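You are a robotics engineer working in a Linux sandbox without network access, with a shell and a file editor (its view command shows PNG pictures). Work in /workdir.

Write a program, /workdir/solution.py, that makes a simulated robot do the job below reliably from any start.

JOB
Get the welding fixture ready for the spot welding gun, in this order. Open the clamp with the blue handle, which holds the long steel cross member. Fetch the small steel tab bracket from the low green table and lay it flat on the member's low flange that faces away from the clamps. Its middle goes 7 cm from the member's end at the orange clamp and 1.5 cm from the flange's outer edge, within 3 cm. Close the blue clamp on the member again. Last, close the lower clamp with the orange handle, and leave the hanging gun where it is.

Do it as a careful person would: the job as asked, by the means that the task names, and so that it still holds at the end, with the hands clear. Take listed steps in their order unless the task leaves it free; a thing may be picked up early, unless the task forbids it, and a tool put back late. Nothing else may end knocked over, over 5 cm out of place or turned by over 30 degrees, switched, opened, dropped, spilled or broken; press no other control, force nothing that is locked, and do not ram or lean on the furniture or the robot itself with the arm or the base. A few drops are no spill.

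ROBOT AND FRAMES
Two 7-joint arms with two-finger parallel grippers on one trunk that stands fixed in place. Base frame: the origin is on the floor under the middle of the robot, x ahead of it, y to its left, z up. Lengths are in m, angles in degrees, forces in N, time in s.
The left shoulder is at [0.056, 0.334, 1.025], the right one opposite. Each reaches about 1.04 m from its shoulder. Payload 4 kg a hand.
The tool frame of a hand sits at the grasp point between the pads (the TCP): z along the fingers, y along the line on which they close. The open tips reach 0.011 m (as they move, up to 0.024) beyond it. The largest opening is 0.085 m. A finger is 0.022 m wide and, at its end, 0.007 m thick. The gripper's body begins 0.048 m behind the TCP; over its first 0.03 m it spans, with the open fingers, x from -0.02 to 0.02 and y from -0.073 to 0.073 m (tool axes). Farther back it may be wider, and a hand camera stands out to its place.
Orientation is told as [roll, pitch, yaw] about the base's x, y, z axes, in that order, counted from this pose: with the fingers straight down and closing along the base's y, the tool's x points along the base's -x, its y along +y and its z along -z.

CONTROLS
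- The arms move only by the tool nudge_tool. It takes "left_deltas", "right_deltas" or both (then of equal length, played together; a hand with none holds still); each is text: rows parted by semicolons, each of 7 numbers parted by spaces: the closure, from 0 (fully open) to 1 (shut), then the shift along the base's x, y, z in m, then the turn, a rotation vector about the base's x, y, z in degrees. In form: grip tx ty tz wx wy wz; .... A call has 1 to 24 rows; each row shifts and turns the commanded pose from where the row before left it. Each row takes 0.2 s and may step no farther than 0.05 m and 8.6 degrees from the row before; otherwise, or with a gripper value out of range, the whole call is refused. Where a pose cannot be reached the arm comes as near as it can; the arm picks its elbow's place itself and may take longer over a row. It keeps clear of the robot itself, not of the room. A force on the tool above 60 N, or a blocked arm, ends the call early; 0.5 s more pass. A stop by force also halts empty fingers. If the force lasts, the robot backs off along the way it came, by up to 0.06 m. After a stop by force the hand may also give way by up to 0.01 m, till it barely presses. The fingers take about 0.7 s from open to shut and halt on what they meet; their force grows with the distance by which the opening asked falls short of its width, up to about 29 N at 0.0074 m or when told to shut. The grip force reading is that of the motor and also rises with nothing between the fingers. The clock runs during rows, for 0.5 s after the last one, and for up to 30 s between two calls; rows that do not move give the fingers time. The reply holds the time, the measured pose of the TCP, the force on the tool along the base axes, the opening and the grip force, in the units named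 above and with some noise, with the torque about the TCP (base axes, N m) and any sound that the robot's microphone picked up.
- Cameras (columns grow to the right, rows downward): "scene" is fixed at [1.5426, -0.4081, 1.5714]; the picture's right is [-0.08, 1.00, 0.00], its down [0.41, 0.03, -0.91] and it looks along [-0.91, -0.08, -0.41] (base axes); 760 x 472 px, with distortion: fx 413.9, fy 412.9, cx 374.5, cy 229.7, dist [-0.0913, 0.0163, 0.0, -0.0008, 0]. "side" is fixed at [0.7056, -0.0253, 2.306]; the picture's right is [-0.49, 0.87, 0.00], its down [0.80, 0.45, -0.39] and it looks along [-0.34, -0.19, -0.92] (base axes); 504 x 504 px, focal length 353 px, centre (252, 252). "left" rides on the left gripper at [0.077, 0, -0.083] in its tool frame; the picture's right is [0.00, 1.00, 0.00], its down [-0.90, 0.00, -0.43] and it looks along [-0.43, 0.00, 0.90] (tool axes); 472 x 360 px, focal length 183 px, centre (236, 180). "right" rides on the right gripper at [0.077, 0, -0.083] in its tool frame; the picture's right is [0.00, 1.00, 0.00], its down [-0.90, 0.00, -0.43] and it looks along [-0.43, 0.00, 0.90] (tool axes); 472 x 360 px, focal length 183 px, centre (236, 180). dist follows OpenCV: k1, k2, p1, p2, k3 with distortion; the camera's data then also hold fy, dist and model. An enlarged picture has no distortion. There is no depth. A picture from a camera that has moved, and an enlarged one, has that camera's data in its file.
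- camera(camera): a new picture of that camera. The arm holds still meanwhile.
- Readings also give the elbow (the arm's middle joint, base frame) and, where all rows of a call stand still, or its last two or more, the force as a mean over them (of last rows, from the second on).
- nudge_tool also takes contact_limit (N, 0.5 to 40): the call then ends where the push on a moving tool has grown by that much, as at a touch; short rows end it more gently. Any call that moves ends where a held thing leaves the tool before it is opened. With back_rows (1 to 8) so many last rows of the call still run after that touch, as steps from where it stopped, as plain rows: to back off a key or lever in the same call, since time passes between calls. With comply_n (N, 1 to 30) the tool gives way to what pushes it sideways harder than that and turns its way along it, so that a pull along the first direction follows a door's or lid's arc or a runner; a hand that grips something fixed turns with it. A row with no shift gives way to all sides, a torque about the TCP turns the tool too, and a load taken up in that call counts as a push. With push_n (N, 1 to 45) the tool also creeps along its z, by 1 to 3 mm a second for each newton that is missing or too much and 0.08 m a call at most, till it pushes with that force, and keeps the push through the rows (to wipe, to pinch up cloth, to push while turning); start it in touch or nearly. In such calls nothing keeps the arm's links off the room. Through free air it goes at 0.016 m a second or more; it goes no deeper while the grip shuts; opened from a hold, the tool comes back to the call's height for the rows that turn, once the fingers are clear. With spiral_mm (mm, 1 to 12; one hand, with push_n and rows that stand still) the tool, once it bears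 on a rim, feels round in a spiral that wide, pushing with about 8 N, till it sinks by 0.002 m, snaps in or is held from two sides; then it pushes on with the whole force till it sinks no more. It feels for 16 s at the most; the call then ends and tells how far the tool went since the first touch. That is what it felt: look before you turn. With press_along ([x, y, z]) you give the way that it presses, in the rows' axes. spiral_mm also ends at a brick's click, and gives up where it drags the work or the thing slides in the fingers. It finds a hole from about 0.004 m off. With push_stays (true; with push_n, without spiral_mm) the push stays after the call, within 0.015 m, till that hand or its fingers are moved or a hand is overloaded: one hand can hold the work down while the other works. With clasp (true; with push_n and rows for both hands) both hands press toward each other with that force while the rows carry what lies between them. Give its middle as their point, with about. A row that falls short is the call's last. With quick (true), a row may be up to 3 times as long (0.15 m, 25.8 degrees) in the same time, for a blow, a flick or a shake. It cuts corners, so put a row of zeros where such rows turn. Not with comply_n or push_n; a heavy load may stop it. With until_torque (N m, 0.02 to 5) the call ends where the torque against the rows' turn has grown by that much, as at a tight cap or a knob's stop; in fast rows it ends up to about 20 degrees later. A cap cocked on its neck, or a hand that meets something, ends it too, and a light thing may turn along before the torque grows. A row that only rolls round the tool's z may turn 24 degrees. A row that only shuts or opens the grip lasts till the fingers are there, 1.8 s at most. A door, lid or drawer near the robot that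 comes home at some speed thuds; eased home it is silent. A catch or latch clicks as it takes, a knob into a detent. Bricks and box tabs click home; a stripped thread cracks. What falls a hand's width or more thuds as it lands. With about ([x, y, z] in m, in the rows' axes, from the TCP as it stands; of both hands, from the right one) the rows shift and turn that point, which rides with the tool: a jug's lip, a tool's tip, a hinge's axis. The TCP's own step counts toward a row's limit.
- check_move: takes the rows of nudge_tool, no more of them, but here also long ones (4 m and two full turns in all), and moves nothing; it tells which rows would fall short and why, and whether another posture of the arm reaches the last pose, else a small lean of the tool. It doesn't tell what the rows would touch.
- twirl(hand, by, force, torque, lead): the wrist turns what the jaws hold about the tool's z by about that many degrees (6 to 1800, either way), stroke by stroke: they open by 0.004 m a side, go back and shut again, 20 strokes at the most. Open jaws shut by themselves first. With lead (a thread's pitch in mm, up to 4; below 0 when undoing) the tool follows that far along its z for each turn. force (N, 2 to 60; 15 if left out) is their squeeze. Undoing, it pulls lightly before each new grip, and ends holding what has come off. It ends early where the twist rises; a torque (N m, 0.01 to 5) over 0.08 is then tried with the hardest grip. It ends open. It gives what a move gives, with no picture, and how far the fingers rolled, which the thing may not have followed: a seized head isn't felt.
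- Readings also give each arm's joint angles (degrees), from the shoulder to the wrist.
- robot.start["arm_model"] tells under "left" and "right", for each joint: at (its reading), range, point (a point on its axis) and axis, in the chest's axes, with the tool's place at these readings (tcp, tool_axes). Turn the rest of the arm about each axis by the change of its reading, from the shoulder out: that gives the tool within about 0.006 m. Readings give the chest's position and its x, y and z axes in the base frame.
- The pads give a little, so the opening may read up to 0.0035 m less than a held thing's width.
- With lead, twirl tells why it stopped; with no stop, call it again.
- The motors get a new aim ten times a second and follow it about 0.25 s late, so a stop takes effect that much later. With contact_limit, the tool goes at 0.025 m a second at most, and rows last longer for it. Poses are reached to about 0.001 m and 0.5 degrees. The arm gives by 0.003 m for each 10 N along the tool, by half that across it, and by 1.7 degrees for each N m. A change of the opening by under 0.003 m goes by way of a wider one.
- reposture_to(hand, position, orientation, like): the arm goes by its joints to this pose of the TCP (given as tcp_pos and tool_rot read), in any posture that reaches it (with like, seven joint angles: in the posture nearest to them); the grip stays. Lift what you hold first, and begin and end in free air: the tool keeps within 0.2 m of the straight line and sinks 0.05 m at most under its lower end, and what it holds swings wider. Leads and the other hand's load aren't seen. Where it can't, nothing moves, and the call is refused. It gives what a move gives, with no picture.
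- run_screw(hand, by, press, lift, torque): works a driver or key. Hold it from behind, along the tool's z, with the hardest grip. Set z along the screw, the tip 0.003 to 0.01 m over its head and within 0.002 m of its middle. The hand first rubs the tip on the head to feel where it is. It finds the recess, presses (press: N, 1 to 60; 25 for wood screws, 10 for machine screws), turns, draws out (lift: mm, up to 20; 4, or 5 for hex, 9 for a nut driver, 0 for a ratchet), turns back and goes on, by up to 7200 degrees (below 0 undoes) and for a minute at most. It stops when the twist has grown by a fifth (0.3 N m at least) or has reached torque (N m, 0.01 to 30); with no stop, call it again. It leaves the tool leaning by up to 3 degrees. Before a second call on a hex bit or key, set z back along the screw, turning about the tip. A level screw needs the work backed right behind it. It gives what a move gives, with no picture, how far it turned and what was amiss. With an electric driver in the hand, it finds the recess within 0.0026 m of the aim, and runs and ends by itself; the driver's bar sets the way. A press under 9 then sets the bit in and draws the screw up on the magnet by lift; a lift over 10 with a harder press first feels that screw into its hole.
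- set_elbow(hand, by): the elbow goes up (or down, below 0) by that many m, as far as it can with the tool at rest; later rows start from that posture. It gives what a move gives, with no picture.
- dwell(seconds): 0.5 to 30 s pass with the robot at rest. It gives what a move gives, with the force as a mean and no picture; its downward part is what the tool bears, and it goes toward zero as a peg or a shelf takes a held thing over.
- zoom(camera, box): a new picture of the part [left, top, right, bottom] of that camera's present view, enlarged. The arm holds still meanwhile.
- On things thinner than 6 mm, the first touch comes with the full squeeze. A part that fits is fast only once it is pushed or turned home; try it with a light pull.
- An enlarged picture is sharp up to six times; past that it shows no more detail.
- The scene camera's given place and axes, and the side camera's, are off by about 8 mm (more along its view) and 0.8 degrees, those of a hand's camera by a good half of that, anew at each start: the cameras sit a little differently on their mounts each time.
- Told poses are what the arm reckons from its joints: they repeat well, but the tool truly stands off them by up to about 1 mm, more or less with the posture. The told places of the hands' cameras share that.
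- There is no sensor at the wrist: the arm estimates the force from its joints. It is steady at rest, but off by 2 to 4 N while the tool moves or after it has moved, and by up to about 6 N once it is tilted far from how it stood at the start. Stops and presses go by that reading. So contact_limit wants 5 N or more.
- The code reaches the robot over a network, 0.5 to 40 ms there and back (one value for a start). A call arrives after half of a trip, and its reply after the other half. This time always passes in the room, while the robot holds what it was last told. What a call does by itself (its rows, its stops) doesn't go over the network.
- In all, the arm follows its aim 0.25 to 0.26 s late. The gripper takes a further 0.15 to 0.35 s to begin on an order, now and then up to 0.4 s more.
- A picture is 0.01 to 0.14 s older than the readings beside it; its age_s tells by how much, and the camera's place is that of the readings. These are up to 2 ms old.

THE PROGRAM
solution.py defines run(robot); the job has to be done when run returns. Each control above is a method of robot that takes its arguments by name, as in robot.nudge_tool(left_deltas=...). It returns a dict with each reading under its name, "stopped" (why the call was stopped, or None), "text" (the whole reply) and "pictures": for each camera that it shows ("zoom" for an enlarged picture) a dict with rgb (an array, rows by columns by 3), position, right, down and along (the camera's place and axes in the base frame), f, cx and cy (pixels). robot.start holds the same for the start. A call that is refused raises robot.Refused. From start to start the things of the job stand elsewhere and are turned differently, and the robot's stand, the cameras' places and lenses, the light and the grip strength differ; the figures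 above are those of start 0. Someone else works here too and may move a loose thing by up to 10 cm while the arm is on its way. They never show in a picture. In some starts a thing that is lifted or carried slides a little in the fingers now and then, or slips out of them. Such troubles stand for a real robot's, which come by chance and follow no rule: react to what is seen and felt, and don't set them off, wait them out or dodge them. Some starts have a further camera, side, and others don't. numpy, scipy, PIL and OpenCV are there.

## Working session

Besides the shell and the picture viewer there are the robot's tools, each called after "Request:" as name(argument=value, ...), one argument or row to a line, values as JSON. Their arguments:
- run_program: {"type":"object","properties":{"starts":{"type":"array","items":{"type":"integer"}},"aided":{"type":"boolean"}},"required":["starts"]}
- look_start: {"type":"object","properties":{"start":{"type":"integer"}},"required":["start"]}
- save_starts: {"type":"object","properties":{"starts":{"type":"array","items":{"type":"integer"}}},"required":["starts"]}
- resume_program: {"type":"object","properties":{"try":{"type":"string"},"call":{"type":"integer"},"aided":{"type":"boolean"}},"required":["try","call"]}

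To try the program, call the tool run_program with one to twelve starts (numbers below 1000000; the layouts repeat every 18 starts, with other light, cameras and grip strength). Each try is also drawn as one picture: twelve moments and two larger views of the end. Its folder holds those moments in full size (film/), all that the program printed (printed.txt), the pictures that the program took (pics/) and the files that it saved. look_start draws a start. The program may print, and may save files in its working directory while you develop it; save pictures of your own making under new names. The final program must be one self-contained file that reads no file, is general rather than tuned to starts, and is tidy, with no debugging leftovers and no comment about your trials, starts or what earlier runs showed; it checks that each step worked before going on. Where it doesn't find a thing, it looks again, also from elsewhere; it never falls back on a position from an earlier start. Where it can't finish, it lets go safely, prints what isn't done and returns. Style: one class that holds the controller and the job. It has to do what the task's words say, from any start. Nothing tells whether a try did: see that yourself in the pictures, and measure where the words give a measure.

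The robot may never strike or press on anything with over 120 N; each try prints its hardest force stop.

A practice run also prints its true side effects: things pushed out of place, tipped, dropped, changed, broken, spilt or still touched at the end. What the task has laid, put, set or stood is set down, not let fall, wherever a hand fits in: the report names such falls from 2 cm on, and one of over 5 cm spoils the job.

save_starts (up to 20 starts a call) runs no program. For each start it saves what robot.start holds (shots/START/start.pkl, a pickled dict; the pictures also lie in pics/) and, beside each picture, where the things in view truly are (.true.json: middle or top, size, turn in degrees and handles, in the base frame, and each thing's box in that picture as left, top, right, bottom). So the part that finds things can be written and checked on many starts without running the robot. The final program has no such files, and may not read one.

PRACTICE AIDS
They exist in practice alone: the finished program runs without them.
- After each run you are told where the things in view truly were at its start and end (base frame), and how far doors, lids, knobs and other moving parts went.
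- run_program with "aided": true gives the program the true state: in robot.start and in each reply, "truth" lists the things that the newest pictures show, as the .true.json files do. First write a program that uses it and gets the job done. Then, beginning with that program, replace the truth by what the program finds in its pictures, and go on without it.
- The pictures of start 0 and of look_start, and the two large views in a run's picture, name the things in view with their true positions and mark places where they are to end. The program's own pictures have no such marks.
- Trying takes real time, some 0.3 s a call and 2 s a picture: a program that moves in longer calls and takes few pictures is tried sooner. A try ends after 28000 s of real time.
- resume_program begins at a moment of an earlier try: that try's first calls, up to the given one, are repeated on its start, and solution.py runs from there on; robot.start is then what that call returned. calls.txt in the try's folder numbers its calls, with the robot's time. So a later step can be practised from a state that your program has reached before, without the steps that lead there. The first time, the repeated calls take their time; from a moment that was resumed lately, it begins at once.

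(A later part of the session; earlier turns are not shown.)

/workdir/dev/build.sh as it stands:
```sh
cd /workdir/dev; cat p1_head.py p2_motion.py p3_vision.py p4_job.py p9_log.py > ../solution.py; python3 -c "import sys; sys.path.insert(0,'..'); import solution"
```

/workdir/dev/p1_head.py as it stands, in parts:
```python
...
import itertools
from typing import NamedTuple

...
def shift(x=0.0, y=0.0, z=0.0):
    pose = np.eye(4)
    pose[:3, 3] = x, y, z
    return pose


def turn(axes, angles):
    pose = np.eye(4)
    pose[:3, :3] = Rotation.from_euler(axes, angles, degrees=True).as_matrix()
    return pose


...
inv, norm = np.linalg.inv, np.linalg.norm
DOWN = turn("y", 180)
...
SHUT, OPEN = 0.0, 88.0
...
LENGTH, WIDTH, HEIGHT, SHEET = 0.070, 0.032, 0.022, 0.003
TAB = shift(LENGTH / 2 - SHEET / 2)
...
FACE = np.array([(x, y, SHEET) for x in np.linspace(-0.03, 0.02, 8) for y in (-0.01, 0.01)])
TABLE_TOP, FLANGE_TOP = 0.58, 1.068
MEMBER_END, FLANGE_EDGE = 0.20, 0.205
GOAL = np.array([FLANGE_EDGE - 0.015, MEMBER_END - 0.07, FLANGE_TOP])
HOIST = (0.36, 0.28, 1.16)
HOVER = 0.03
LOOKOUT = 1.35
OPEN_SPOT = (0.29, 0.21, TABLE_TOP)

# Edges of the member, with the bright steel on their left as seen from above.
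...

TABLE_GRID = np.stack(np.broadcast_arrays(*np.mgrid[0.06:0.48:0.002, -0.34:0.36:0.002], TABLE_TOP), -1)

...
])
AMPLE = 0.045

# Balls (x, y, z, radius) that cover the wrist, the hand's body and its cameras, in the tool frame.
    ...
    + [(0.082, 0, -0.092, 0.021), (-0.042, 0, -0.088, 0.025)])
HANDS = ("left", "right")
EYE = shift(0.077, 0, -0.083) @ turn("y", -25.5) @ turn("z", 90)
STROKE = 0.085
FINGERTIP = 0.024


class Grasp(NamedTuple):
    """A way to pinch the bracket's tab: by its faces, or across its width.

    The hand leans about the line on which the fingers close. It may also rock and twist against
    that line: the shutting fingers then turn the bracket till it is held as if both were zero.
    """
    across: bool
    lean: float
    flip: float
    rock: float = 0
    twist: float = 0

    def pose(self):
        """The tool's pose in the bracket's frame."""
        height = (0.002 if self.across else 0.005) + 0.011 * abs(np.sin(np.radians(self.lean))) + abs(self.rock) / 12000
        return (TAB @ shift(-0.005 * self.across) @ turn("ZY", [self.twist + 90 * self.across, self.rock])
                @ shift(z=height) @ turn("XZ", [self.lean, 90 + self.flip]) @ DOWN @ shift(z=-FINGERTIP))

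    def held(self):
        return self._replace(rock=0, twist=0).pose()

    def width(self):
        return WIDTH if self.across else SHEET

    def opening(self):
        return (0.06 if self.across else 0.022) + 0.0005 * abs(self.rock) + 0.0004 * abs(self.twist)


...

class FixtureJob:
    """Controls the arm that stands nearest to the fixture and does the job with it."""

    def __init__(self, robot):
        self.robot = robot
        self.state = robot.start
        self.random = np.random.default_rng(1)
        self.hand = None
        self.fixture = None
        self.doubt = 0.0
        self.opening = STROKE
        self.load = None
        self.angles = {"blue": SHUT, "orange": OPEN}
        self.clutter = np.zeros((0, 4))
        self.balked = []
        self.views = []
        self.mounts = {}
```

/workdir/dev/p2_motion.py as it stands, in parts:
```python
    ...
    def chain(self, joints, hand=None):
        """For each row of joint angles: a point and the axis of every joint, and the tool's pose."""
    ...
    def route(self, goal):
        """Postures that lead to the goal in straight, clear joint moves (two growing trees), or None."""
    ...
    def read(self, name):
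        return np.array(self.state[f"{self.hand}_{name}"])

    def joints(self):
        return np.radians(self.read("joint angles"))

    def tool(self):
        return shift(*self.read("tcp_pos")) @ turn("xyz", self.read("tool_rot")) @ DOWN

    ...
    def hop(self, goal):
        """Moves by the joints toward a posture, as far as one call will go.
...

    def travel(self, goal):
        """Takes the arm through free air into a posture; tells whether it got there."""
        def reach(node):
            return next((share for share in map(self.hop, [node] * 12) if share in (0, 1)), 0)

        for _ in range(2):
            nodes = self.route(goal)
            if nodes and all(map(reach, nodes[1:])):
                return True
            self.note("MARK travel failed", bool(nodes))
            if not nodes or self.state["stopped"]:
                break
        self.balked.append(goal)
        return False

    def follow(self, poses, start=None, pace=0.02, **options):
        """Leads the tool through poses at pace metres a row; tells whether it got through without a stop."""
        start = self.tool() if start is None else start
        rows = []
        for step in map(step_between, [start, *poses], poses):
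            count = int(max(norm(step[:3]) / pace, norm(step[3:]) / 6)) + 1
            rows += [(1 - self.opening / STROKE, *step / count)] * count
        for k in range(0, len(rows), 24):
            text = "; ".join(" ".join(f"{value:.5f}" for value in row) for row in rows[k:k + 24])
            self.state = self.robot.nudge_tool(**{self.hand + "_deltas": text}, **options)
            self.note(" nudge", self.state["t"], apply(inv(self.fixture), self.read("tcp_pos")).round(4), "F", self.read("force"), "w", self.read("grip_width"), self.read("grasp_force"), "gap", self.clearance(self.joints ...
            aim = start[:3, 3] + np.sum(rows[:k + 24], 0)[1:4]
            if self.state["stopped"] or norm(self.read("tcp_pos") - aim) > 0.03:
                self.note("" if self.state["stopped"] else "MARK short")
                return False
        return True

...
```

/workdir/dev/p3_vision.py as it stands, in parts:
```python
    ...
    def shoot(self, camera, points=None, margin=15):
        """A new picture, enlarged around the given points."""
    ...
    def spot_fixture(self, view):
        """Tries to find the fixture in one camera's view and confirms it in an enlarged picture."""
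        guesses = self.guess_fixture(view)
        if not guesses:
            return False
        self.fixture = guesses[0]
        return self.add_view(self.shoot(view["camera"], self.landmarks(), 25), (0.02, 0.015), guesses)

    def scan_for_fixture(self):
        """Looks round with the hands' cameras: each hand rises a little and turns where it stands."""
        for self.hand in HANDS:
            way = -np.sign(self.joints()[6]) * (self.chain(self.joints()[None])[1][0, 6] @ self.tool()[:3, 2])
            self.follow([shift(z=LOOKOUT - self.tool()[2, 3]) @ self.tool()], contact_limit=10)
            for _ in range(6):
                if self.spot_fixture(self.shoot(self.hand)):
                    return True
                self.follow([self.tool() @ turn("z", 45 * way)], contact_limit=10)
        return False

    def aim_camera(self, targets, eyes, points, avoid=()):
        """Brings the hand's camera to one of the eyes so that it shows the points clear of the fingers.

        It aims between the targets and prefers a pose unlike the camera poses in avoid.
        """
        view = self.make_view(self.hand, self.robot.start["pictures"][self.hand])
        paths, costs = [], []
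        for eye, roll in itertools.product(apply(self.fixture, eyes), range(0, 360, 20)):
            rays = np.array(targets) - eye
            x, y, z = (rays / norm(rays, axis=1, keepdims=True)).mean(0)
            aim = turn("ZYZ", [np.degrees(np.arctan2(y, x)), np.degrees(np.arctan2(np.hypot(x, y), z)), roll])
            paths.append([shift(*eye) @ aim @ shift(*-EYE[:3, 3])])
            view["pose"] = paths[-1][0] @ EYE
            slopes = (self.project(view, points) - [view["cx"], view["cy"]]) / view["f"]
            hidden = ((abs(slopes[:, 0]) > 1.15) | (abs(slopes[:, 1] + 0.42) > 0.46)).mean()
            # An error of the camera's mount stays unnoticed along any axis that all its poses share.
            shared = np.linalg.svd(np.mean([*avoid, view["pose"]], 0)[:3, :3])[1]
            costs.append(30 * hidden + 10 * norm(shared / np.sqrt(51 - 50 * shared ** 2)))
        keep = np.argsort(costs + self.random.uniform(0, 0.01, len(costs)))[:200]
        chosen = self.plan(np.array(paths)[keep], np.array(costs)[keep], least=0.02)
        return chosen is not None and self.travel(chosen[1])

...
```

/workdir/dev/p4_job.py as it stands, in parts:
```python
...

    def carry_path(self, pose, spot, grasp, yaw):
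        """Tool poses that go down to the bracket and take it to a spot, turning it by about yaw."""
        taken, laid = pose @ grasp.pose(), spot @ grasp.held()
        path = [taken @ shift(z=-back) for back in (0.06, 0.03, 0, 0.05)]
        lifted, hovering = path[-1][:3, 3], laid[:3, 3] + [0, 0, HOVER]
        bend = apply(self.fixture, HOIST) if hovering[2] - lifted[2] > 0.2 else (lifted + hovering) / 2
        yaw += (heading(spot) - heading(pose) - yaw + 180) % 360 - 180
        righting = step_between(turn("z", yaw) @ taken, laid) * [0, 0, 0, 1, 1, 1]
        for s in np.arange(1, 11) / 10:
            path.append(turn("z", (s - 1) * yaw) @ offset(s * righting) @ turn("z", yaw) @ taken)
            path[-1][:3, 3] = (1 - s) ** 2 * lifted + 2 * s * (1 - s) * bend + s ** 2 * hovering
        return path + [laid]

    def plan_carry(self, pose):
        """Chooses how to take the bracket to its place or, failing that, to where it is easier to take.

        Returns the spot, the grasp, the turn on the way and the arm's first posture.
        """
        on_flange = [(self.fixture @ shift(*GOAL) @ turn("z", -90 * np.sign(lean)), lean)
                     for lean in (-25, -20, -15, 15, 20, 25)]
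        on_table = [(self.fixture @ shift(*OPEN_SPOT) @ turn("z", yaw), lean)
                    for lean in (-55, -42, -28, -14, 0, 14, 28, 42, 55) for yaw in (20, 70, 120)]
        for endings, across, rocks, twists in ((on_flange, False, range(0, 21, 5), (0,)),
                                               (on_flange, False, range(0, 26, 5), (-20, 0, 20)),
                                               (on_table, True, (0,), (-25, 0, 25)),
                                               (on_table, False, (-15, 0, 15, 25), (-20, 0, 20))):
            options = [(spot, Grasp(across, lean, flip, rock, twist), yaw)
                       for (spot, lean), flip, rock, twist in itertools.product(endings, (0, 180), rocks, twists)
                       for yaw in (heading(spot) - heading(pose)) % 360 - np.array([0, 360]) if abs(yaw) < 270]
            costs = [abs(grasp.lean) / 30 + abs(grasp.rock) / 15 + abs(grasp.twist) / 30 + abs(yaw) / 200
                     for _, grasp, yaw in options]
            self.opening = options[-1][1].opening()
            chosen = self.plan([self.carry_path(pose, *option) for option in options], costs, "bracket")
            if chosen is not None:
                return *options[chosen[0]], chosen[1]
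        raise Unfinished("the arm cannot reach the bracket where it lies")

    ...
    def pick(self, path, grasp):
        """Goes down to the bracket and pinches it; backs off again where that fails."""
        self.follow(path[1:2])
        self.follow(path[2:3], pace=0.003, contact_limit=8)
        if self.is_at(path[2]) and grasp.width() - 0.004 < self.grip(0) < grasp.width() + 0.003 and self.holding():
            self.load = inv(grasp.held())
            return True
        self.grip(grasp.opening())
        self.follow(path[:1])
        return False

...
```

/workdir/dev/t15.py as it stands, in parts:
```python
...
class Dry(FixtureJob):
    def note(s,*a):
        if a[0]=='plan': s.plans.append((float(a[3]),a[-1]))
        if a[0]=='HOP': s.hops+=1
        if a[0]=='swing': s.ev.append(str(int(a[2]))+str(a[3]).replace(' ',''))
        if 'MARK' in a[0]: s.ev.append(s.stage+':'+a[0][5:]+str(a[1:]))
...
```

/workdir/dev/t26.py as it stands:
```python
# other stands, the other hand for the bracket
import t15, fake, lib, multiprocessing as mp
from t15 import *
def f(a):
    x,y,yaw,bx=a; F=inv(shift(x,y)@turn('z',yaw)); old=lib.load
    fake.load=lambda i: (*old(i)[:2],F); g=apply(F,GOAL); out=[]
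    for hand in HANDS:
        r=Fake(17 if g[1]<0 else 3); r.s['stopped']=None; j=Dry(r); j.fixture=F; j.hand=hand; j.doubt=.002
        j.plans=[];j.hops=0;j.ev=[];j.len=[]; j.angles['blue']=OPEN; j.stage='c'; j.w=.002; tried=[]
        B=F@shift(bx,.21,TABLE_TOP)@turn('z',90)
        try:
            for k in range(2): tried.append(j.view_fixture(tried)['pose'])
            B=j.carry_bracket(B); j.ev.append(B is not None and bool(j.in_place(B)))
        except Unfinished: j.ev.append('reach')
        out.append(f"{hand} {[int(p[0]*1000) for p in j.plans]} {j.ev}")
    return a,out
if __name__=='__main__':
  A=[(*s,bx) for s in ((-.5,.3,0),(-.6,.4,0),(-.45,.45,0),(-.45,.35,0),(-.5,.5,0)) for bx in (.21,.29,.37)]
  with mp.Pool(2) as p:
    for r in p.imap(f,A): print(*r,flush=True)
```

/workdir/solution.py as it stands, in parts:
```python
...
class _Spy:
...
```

```bash
cd /workdir/dev; cp -r /workdir/dev /tmp/dev_backup; python3 - <<'EOF'
def edit(path,*pairs):
    s=open(path).read()
    for a,b in pairs:
        if isinstance(a,tuple):
            i=s.index(a[0]); k=s.index(a[1],i); s=s[:i]+b+s[k:]
        else:
            assert s.count(a)>=1,a
            s=s.replace(a,b)
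    open(path,'w').write(s)
edit('p1_head.py',
 ("from typing import NamedTuple","from collections import namedtuple"),
 (("\n\nclass Grasp(","class FixtureJob"),'''
# A way to pinch the bracket's tab: by its faces, or across its width. The hand leans about the line
# on which the fingers close. It may also rock and twist against that line: the shutting fingers
# then turn the bracket till it is held as if both were zero.
Grasp = namedtuple("Grasp", "across lean flip rock twist")


'''),
 ("HOIST = (0.36, 0.28, 1.16)\nHOVER = 0.03\nLOOKOUT = 1.35\nOPEN_SPOT = (0.29, 0.21, TABLE_TOP)\n",
  '''HOIST = (0.36, 0.28, 1.16)             # the way up from the table bends toward this point
HOVER = 0.03                           # height from which the bracket is lowered by feel
OPEN_SPOT = (0.29, 0.21, TABLE_TOP)    # a place on the table with room for a new grasp
'''),
 ("TABLE_TOP, FLANGE_TOP =","\n# Heights and places in the fixture's frame.\nTABLE_TOP, FLANGE_TOP ="),
 ("TABLE_GRID = ","# The stretch of the table's plane that is searched for the bracket.\nTABLE_GRID = "),
 ("AMPLE = 0.045\n","AMPLE = 0.045      # clearance beyond which more is of no use\nLOOKOUT = 1.33     # height from which a hand looks round\n"),
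 ('HANDS = ("left", "right")\nEYE = shift(0.077, 0, -0.083) @ turn("y", -25.5) @ turn("z", 90)\nSTROKE = 0.085\nFINGERTIP = 0.024\n',
  'HAND_CAMERA = shift(0.077, 0, -0.083) @ turn("y", -25.5) @ turn("z", 90)\nSTROKE, FINGERTIP = 0.085, 0.024\nHANDS = ("left", "right")\n'),
 (("        self.fixture = None\n","        self.mounts = {}\n"),'''        self.fixture = None                             # the fixture's pose in the base frame
        self.doubt = 0.0                                # how uncertain its place is
        self.views = []                                 # the pictures that it was fitted to
        self.mounts = {}                                # how each camera stands off its given pose
        self.angles = {"blue": SHUT, "orange": OPEN}    # how the handles stand
        self.opening = STROKE                           # the opening asked of the fingers
        self.load = None                                # the held bracket's pose in the tool frame
        self.clutter = np.zeros((0, 4))                 # balls that cover things on the table
        self.balked = []                                # postures that the arm did not get into
@@'''),
 ("@@        self.mounts = {}\n","\n"))
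edit('p2_motion.py',
 (("    def travel(","    def follow("),'''    def reach(self, posture):
        """Moves straight by the joints, in as many calls as it takes; tells whether the arm got there."""
        for _ in range(12):
            share = self.hop(posture)
            if share in (0, 1):
                break
        return share == 1

    def travel(self, goal):
        """Takes the arm through free air into a posture; tells whether it got there."""
        for _ in range(2):
            nodes = self.route(goal)
            if nodes and all(map(self.reach, nodes[1:])):
                return True
            self.note("MARK travel failed", bool(nodes))
            if not nodes or self.state["stopped"]:
                break
        self.balked.append(goal)
        return False

'''))
edit('p3_vision.py',("Unfinished","RuntimeError"),("EYE","HAND_CAMERA"),
 (("    def scan_for_fixture(","    def aim_camera("),'''    def scan_for_fixture(self):
        """Looks round with the hands' cameras: each hand rises, tips forward and rolls where it stands."""
        for hand in HANDS:
            self.hand = hand
            lookout = turn("y", -35) @ self.tool()
            lookout[:3, 3] = *self.read("tcp_pos")[:2], LOOKOUT
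            self.follow([lookout], contact_limit=10)
            way = -np.sign(self.joints()[6]) * (self.chain(self.joints()[None])[1][0, 6] @ self.tool()[:3, 2])
            for _ in range(6):
                if self.spot_fixture(self.shoot(hand)):
                    return True
                self.follow([self.tool() @ turn("z", 45 * way)], contact_limit=10)
        return False

'''))
edit('p4_job.py',("Unfinished","RuntimeError"),
 ("    def carry_path(",'''    def grasp_pose(self, grasp, shut=False):
        """The tool's pose in the bracket's frame, before the fingers shut or after."""
        across, lean, flip, rock, twist = grasp._replace(rock=0, twist=0) if shut else grasp
        height = (0.002 if across else 0.005) + 0.011 * abs(np.sin(np.radians(lean))) + abs(rock) / 12000
        return (TAB @ shift(-0.005 * across) @ turn("ZY", [twist + 90 * across, rock])
                @ shift(z=height) @ turn("XZ", [lean, 90 + flip]) @ DOWN @ shift(z=-FINGERTIP))

    def grasp_opening(self, grasp):
        return (0.06 if grasp.across else 0.022) + 0.0005 * abs(grasp.rock) + 0.0004 * abs(grasp.twist)

    def carry_path('''),
 ("pose @ grasp.pose(), spot @ grasp.held()","pose @ self.grasp_pose(grasp), spot @ self.grasp_pose(grasp, shut=True)"),
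 ("options[-1][1].opening()","self.grasp_opening(options[-1][1])"),
 ("grasp.opening()","self.grasp_opening(grasp)"),
 ("inv(grasp.held())","inv(self.grasp_pose(grasp, shut=True))"),
 ("        self.follow(path[1:2])\n","        width = WIDTH if grasp.across else SHEET\n        self.follow(path[1:2])\n"),
 ("grasp.width()","width"))
for t in ('t15.py','t22.py','t26.py','t10.py'): edit(t,("Unfinished","RuntimeError"))
edit('t15.py',("grasp.width()","(WIDTH if grasp.across else SHEET)"),("EYE","HAND_CAMERA"))
EOF
cat > final.sh <<'EOF'
cd /workdir/dev; for p in p1_head.py p2_motion.py p3_vision.py p4_job.py; do cat $p; echo; done | grep -v "self\.note(" | python3 -c "
import sys,re
s=sys.stdin.read().rstrip('\n')+'\n'
s=re.sub(r'\n{3,}(    )',r'\n\n\1',s)
open('../solution.py','w').write(s)"
python3 -c "import sys; sys.path.insert(0,'..'); import solution"
EOF
sh final.sh; awk 'length>120{print FILENAME": "FNR": "length}' ../solution.py; wc ../solution.py; python3 -m pyflakes ../solution.py 2>&1 | head; grep -n "contrast" ../solution.py
sh build.sh; cat >> ../solution.py <<'EOF'
def run(robot):
    s = _Spy(robot); s.start = dict(s.start); s.start['pictures'] = {k: v for k, v in s.start['pictures'].items() if k in HANDS}
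    j = FixtureJob(s); j.fixture = np.eye(4); print(j.scan_for_fixture())
EOF
```

```text
../solution.py: 816: 122
../solution.py: 827: 127
../solution.py: 879: 125
../solution.py: 888: 128
../solution.py: 889: 122
../solution.py: 892: 125
 1138  7569 63361 ../solution.py
python3.13: No module named pyflakes
544:    def edge_support(self, view, poses, edges, tolerance, contrast):
551:            strength = np.maximum(across - 1.5 * along, 0) / (across + contrast)
```

Request:
run_program(
  starts=[59,58],
  aided=true,
)

```text
start 59: the program ran to its end; ended at 39 s after 19 calls; force stops 0; side effects: none; picture: runs/026_start59/film.png
truly, at the start (base frame, m): blue clamp handle middle [0.451, -0.75, 1.278], turned to -0.0 degrees (shut 0.0, open 88.0); steel tab bracket middle [0.654, -0.505, 0.591], turned 90.0 degrees; weld spot on the fixture's member top [0.638, -0.622, 1.068], turned 90.0 degrees; orange clamp handle middle [0.463, -0.407, 0.88], turned to 88.0 degrees (shut 0.0, open 88.0); orange clamp arm middle [0.463, -0.488, 0.936], turned to 88.0 degrees (shut -3.0, open 91.0); rack roller middle [0.625, 0.573, 0.882], turned to 0.0 degrees (shut 0.0, open 360.0); rack roller middle [0.625, 0.67, 0.903], turned to 0.0 degrees (shut 0.0, open 360.0); rack roller middle [0.625, 0.475, 0.861], turned to -2.0 degrees (shut 0.0, open 360.0); rack roller middle [0.625, 0.768, 0.924], turned to 0.0 degrees (shut 0.0, open 360.0); rack roller middle [0.625, 0.377, 0.841], turned to -1.9 degrees (shut 0.0, open 360.0); steel cross member middle [0.58, -0.71, 1.084], turned 90.0 degrees; blue clamp arm middle [0.539, -0.75, 1.185], turned to -0.2 degrees (shut -3.0, open 91.0)
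truly, at the end (base frame, m): blue clamp handle middle [0.451, -0.75, 1.278], turned to -0.0 degrees (shut 0.0, open 88.0); steel tab bracket middle [0.654, -0.505, 0.591], turned 90.0 degrees; weld spot on the fixture's member top [0.638, -0.622, 1.068], turned 90.0 degrees; orange clamp handle middle [0.463, -0.407, 0.88], turned to 88.0 degrees (shut 0.0, open 88.0); black crate middle [0.64, 0.546, 1.54], turned 82.0 degrees; orange clamp arm middle [0.463, -0.488, 0.936], turned to 88.0 degrees (shut -3.0, open 91.0)
truly, parts that move: blue clamp handle turns from 0 (shut) to 88 (open) degrees: -0 at the start, -0 to -0 on the way, -0 at the end; orange clamp handle turns from 0 (shut) to 88 (open) degrees: 88 at the start, 88 to 88 on the way, 88 at the end; orange clamp arm turns from -3 (shut) to 91 (open) degrees: 88 at the start, 88 to 88 on the way, 88 at the end; rack roller turns from 0 (shut) to 360 (open) degrees: 0 at the start, 0 to 0 on the way, 0 at the end; rack roller turns from 0 (shut) to 360 (open) degrees: 0 at the start, 0 to 0 on the way, 0 at the end; rack roller turns from 0 (shut) to 360 (open) degrees: -2 at the start, -2 to -2 on the way, -2 at the end; rack roller turns from 0 (shut) to 360 (open) degrees: 0 at the start, 0 to 0 on the way, 0 at the end; rack roller turns from 0 (shut) to 360 (open) degrees: -1.9 at the start, -1.9 to -1.9 on the way, -1.9 at the end
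True

start 58: the program ran to its end; ended at 32 s after 17 calls; force stops 0; side effects: none; picture: runs/026_start58/film.png
truly, at the start (base frame, m): blue clamp handle middle [0.501, -0.6, 1.278], turned to -0.0 degrees (shut 0.0, open 88.0); steel tab bracket middle [0.796, -0.408, 0.591], turned 90.0 degrees; weld spot on the fixture's member top [0.688, -0.472, 1.068], turned 90.0 degrees; orange clamp handle middle [0.513, -0.257, 0.88], turned to 88.0 degrees (shut 0.0, open 88.0); orange clamp arm middle [0.513, -0.338, 0.936], turned to 88.0 degrees (shut -3.0, open 91.0); steel cross member middle [0.63, -0.56, 1.084], turned 90.0 degrees; blue clamp arm middle [0.589, -0.6, 1.185], turned to -0.2 degrees (shut -3.0, open 91.0)
truly, at the end (base frame, m): blue clamp handle middle [0.501, -0.6, 1.278], turned to -0.0 degrees (shut 0.0, open 88.0); steel tab bracket middle [0.796, -0.408, 0.591], turned 90.0 degrees; weld spot on the fixture's member top [0.688, -0.472, 1.068], turned 90.0 degrees; orange clamp handle middle [0.513, -0.257, 0.88], turned to 88.0 degrees (shut 0.0, open 88.0); blue clamp arm middle [0.589, -0.6, 1.185], turned to -0.2 degrees (shut -3.0, open 91.0); orange clamp arm middle [0.513, -0.338, 0.936], turned to 88.0 degrees (shut -3.0, open 91.0); steel cross member middle [0.63, -0.56, 1.084], turned 90.0 degrees
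truly, parts that move: blue clamp handle turns from 0 (shut) to 88 (open) degrees: -0 at the start, -0 to -0 on the way, -0 at the end; orange clamp handle turns from 0 (shut) to 88 (open) degrees: 88 at the start, 88 to 88 on the way, 88 at the end; orange clamp arm turns from -3 (shut) to 91 (open) degrees: 88 at the start, 88 to 88 on the way, 88 at the end; blue clamp arm turns from -3 (shut) to 91 (open) degrees: -0.2 at the start, -0.2 to -0.2 on the way, -0.2 at the end
True
```

```bash
cd /workdir/runs; for d in 026*; do echo $d; grep -E "view|MARK|stopped" $d/log.txt | sed -E 's/ +/ /g' | cut -c1-140; done
```

```text
026_start58
9 view left [-0.3, -0.1, -0.26, -0.26, -0.3, -0.3] 0.0 ERR [887.1 354.6 -70.7] 138.0 mount [0. 0. 0. 0. 0. 0.]
17 view right [1.15, 1.15, 1.15, -0.11, 0.77, 0.23] 0.0099 ERR [-2.5 2.4 -2.6] -0.05 mount [-0. 2.3 -1.3 0.4 0.1 0.2]
026_start59
7 view left [-0.12, -0.14, 0.05, 0.11, -0.08, -0.07] 0.0 ERR [-349.7 627.9 56.5] 174.0 mount [0. 0. 0. 0. 0. 0.]
10 nudge 23.9 [ 0.2642 -0.4195 1.2736] F [-0.9 3.5 -2.1] w 0.0851 0.0 gap [-0.052] ["stopped in row 4 (left hand): the force on the tool cha
12 view left [-0.08, 0.08, 0.13, 0.38, 0.13, 0.11] 0.0 ERR [-323.3 586.8 39.5] 170.0 mount [0. 0. 0. 0. 0. 0.]
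13 nudge 26.5 [ 0.3394 -0.452 1.2909] F [0.2 2.1 0.9] w 0.0851 0.0 gap [-0.052] ["stopped in row 5 (left hand): the force on the tool change
15 view left [0.49, 0.15, 0.55, 0.19, -0.11, 0.19] 0.0 ERR [-353.7 503.4 5. ] 178.0 mount [0. 0. 0. 0. 0. 0.]
19 view right [1.25, 0.42, 0.52, 0.46, 0.46, 0.42] 0.0096 ERR [ 0.1 0.9 -5. ] 0.04 mount [-0. 4.4 -2.5 0.1 0.1 0.1]
```

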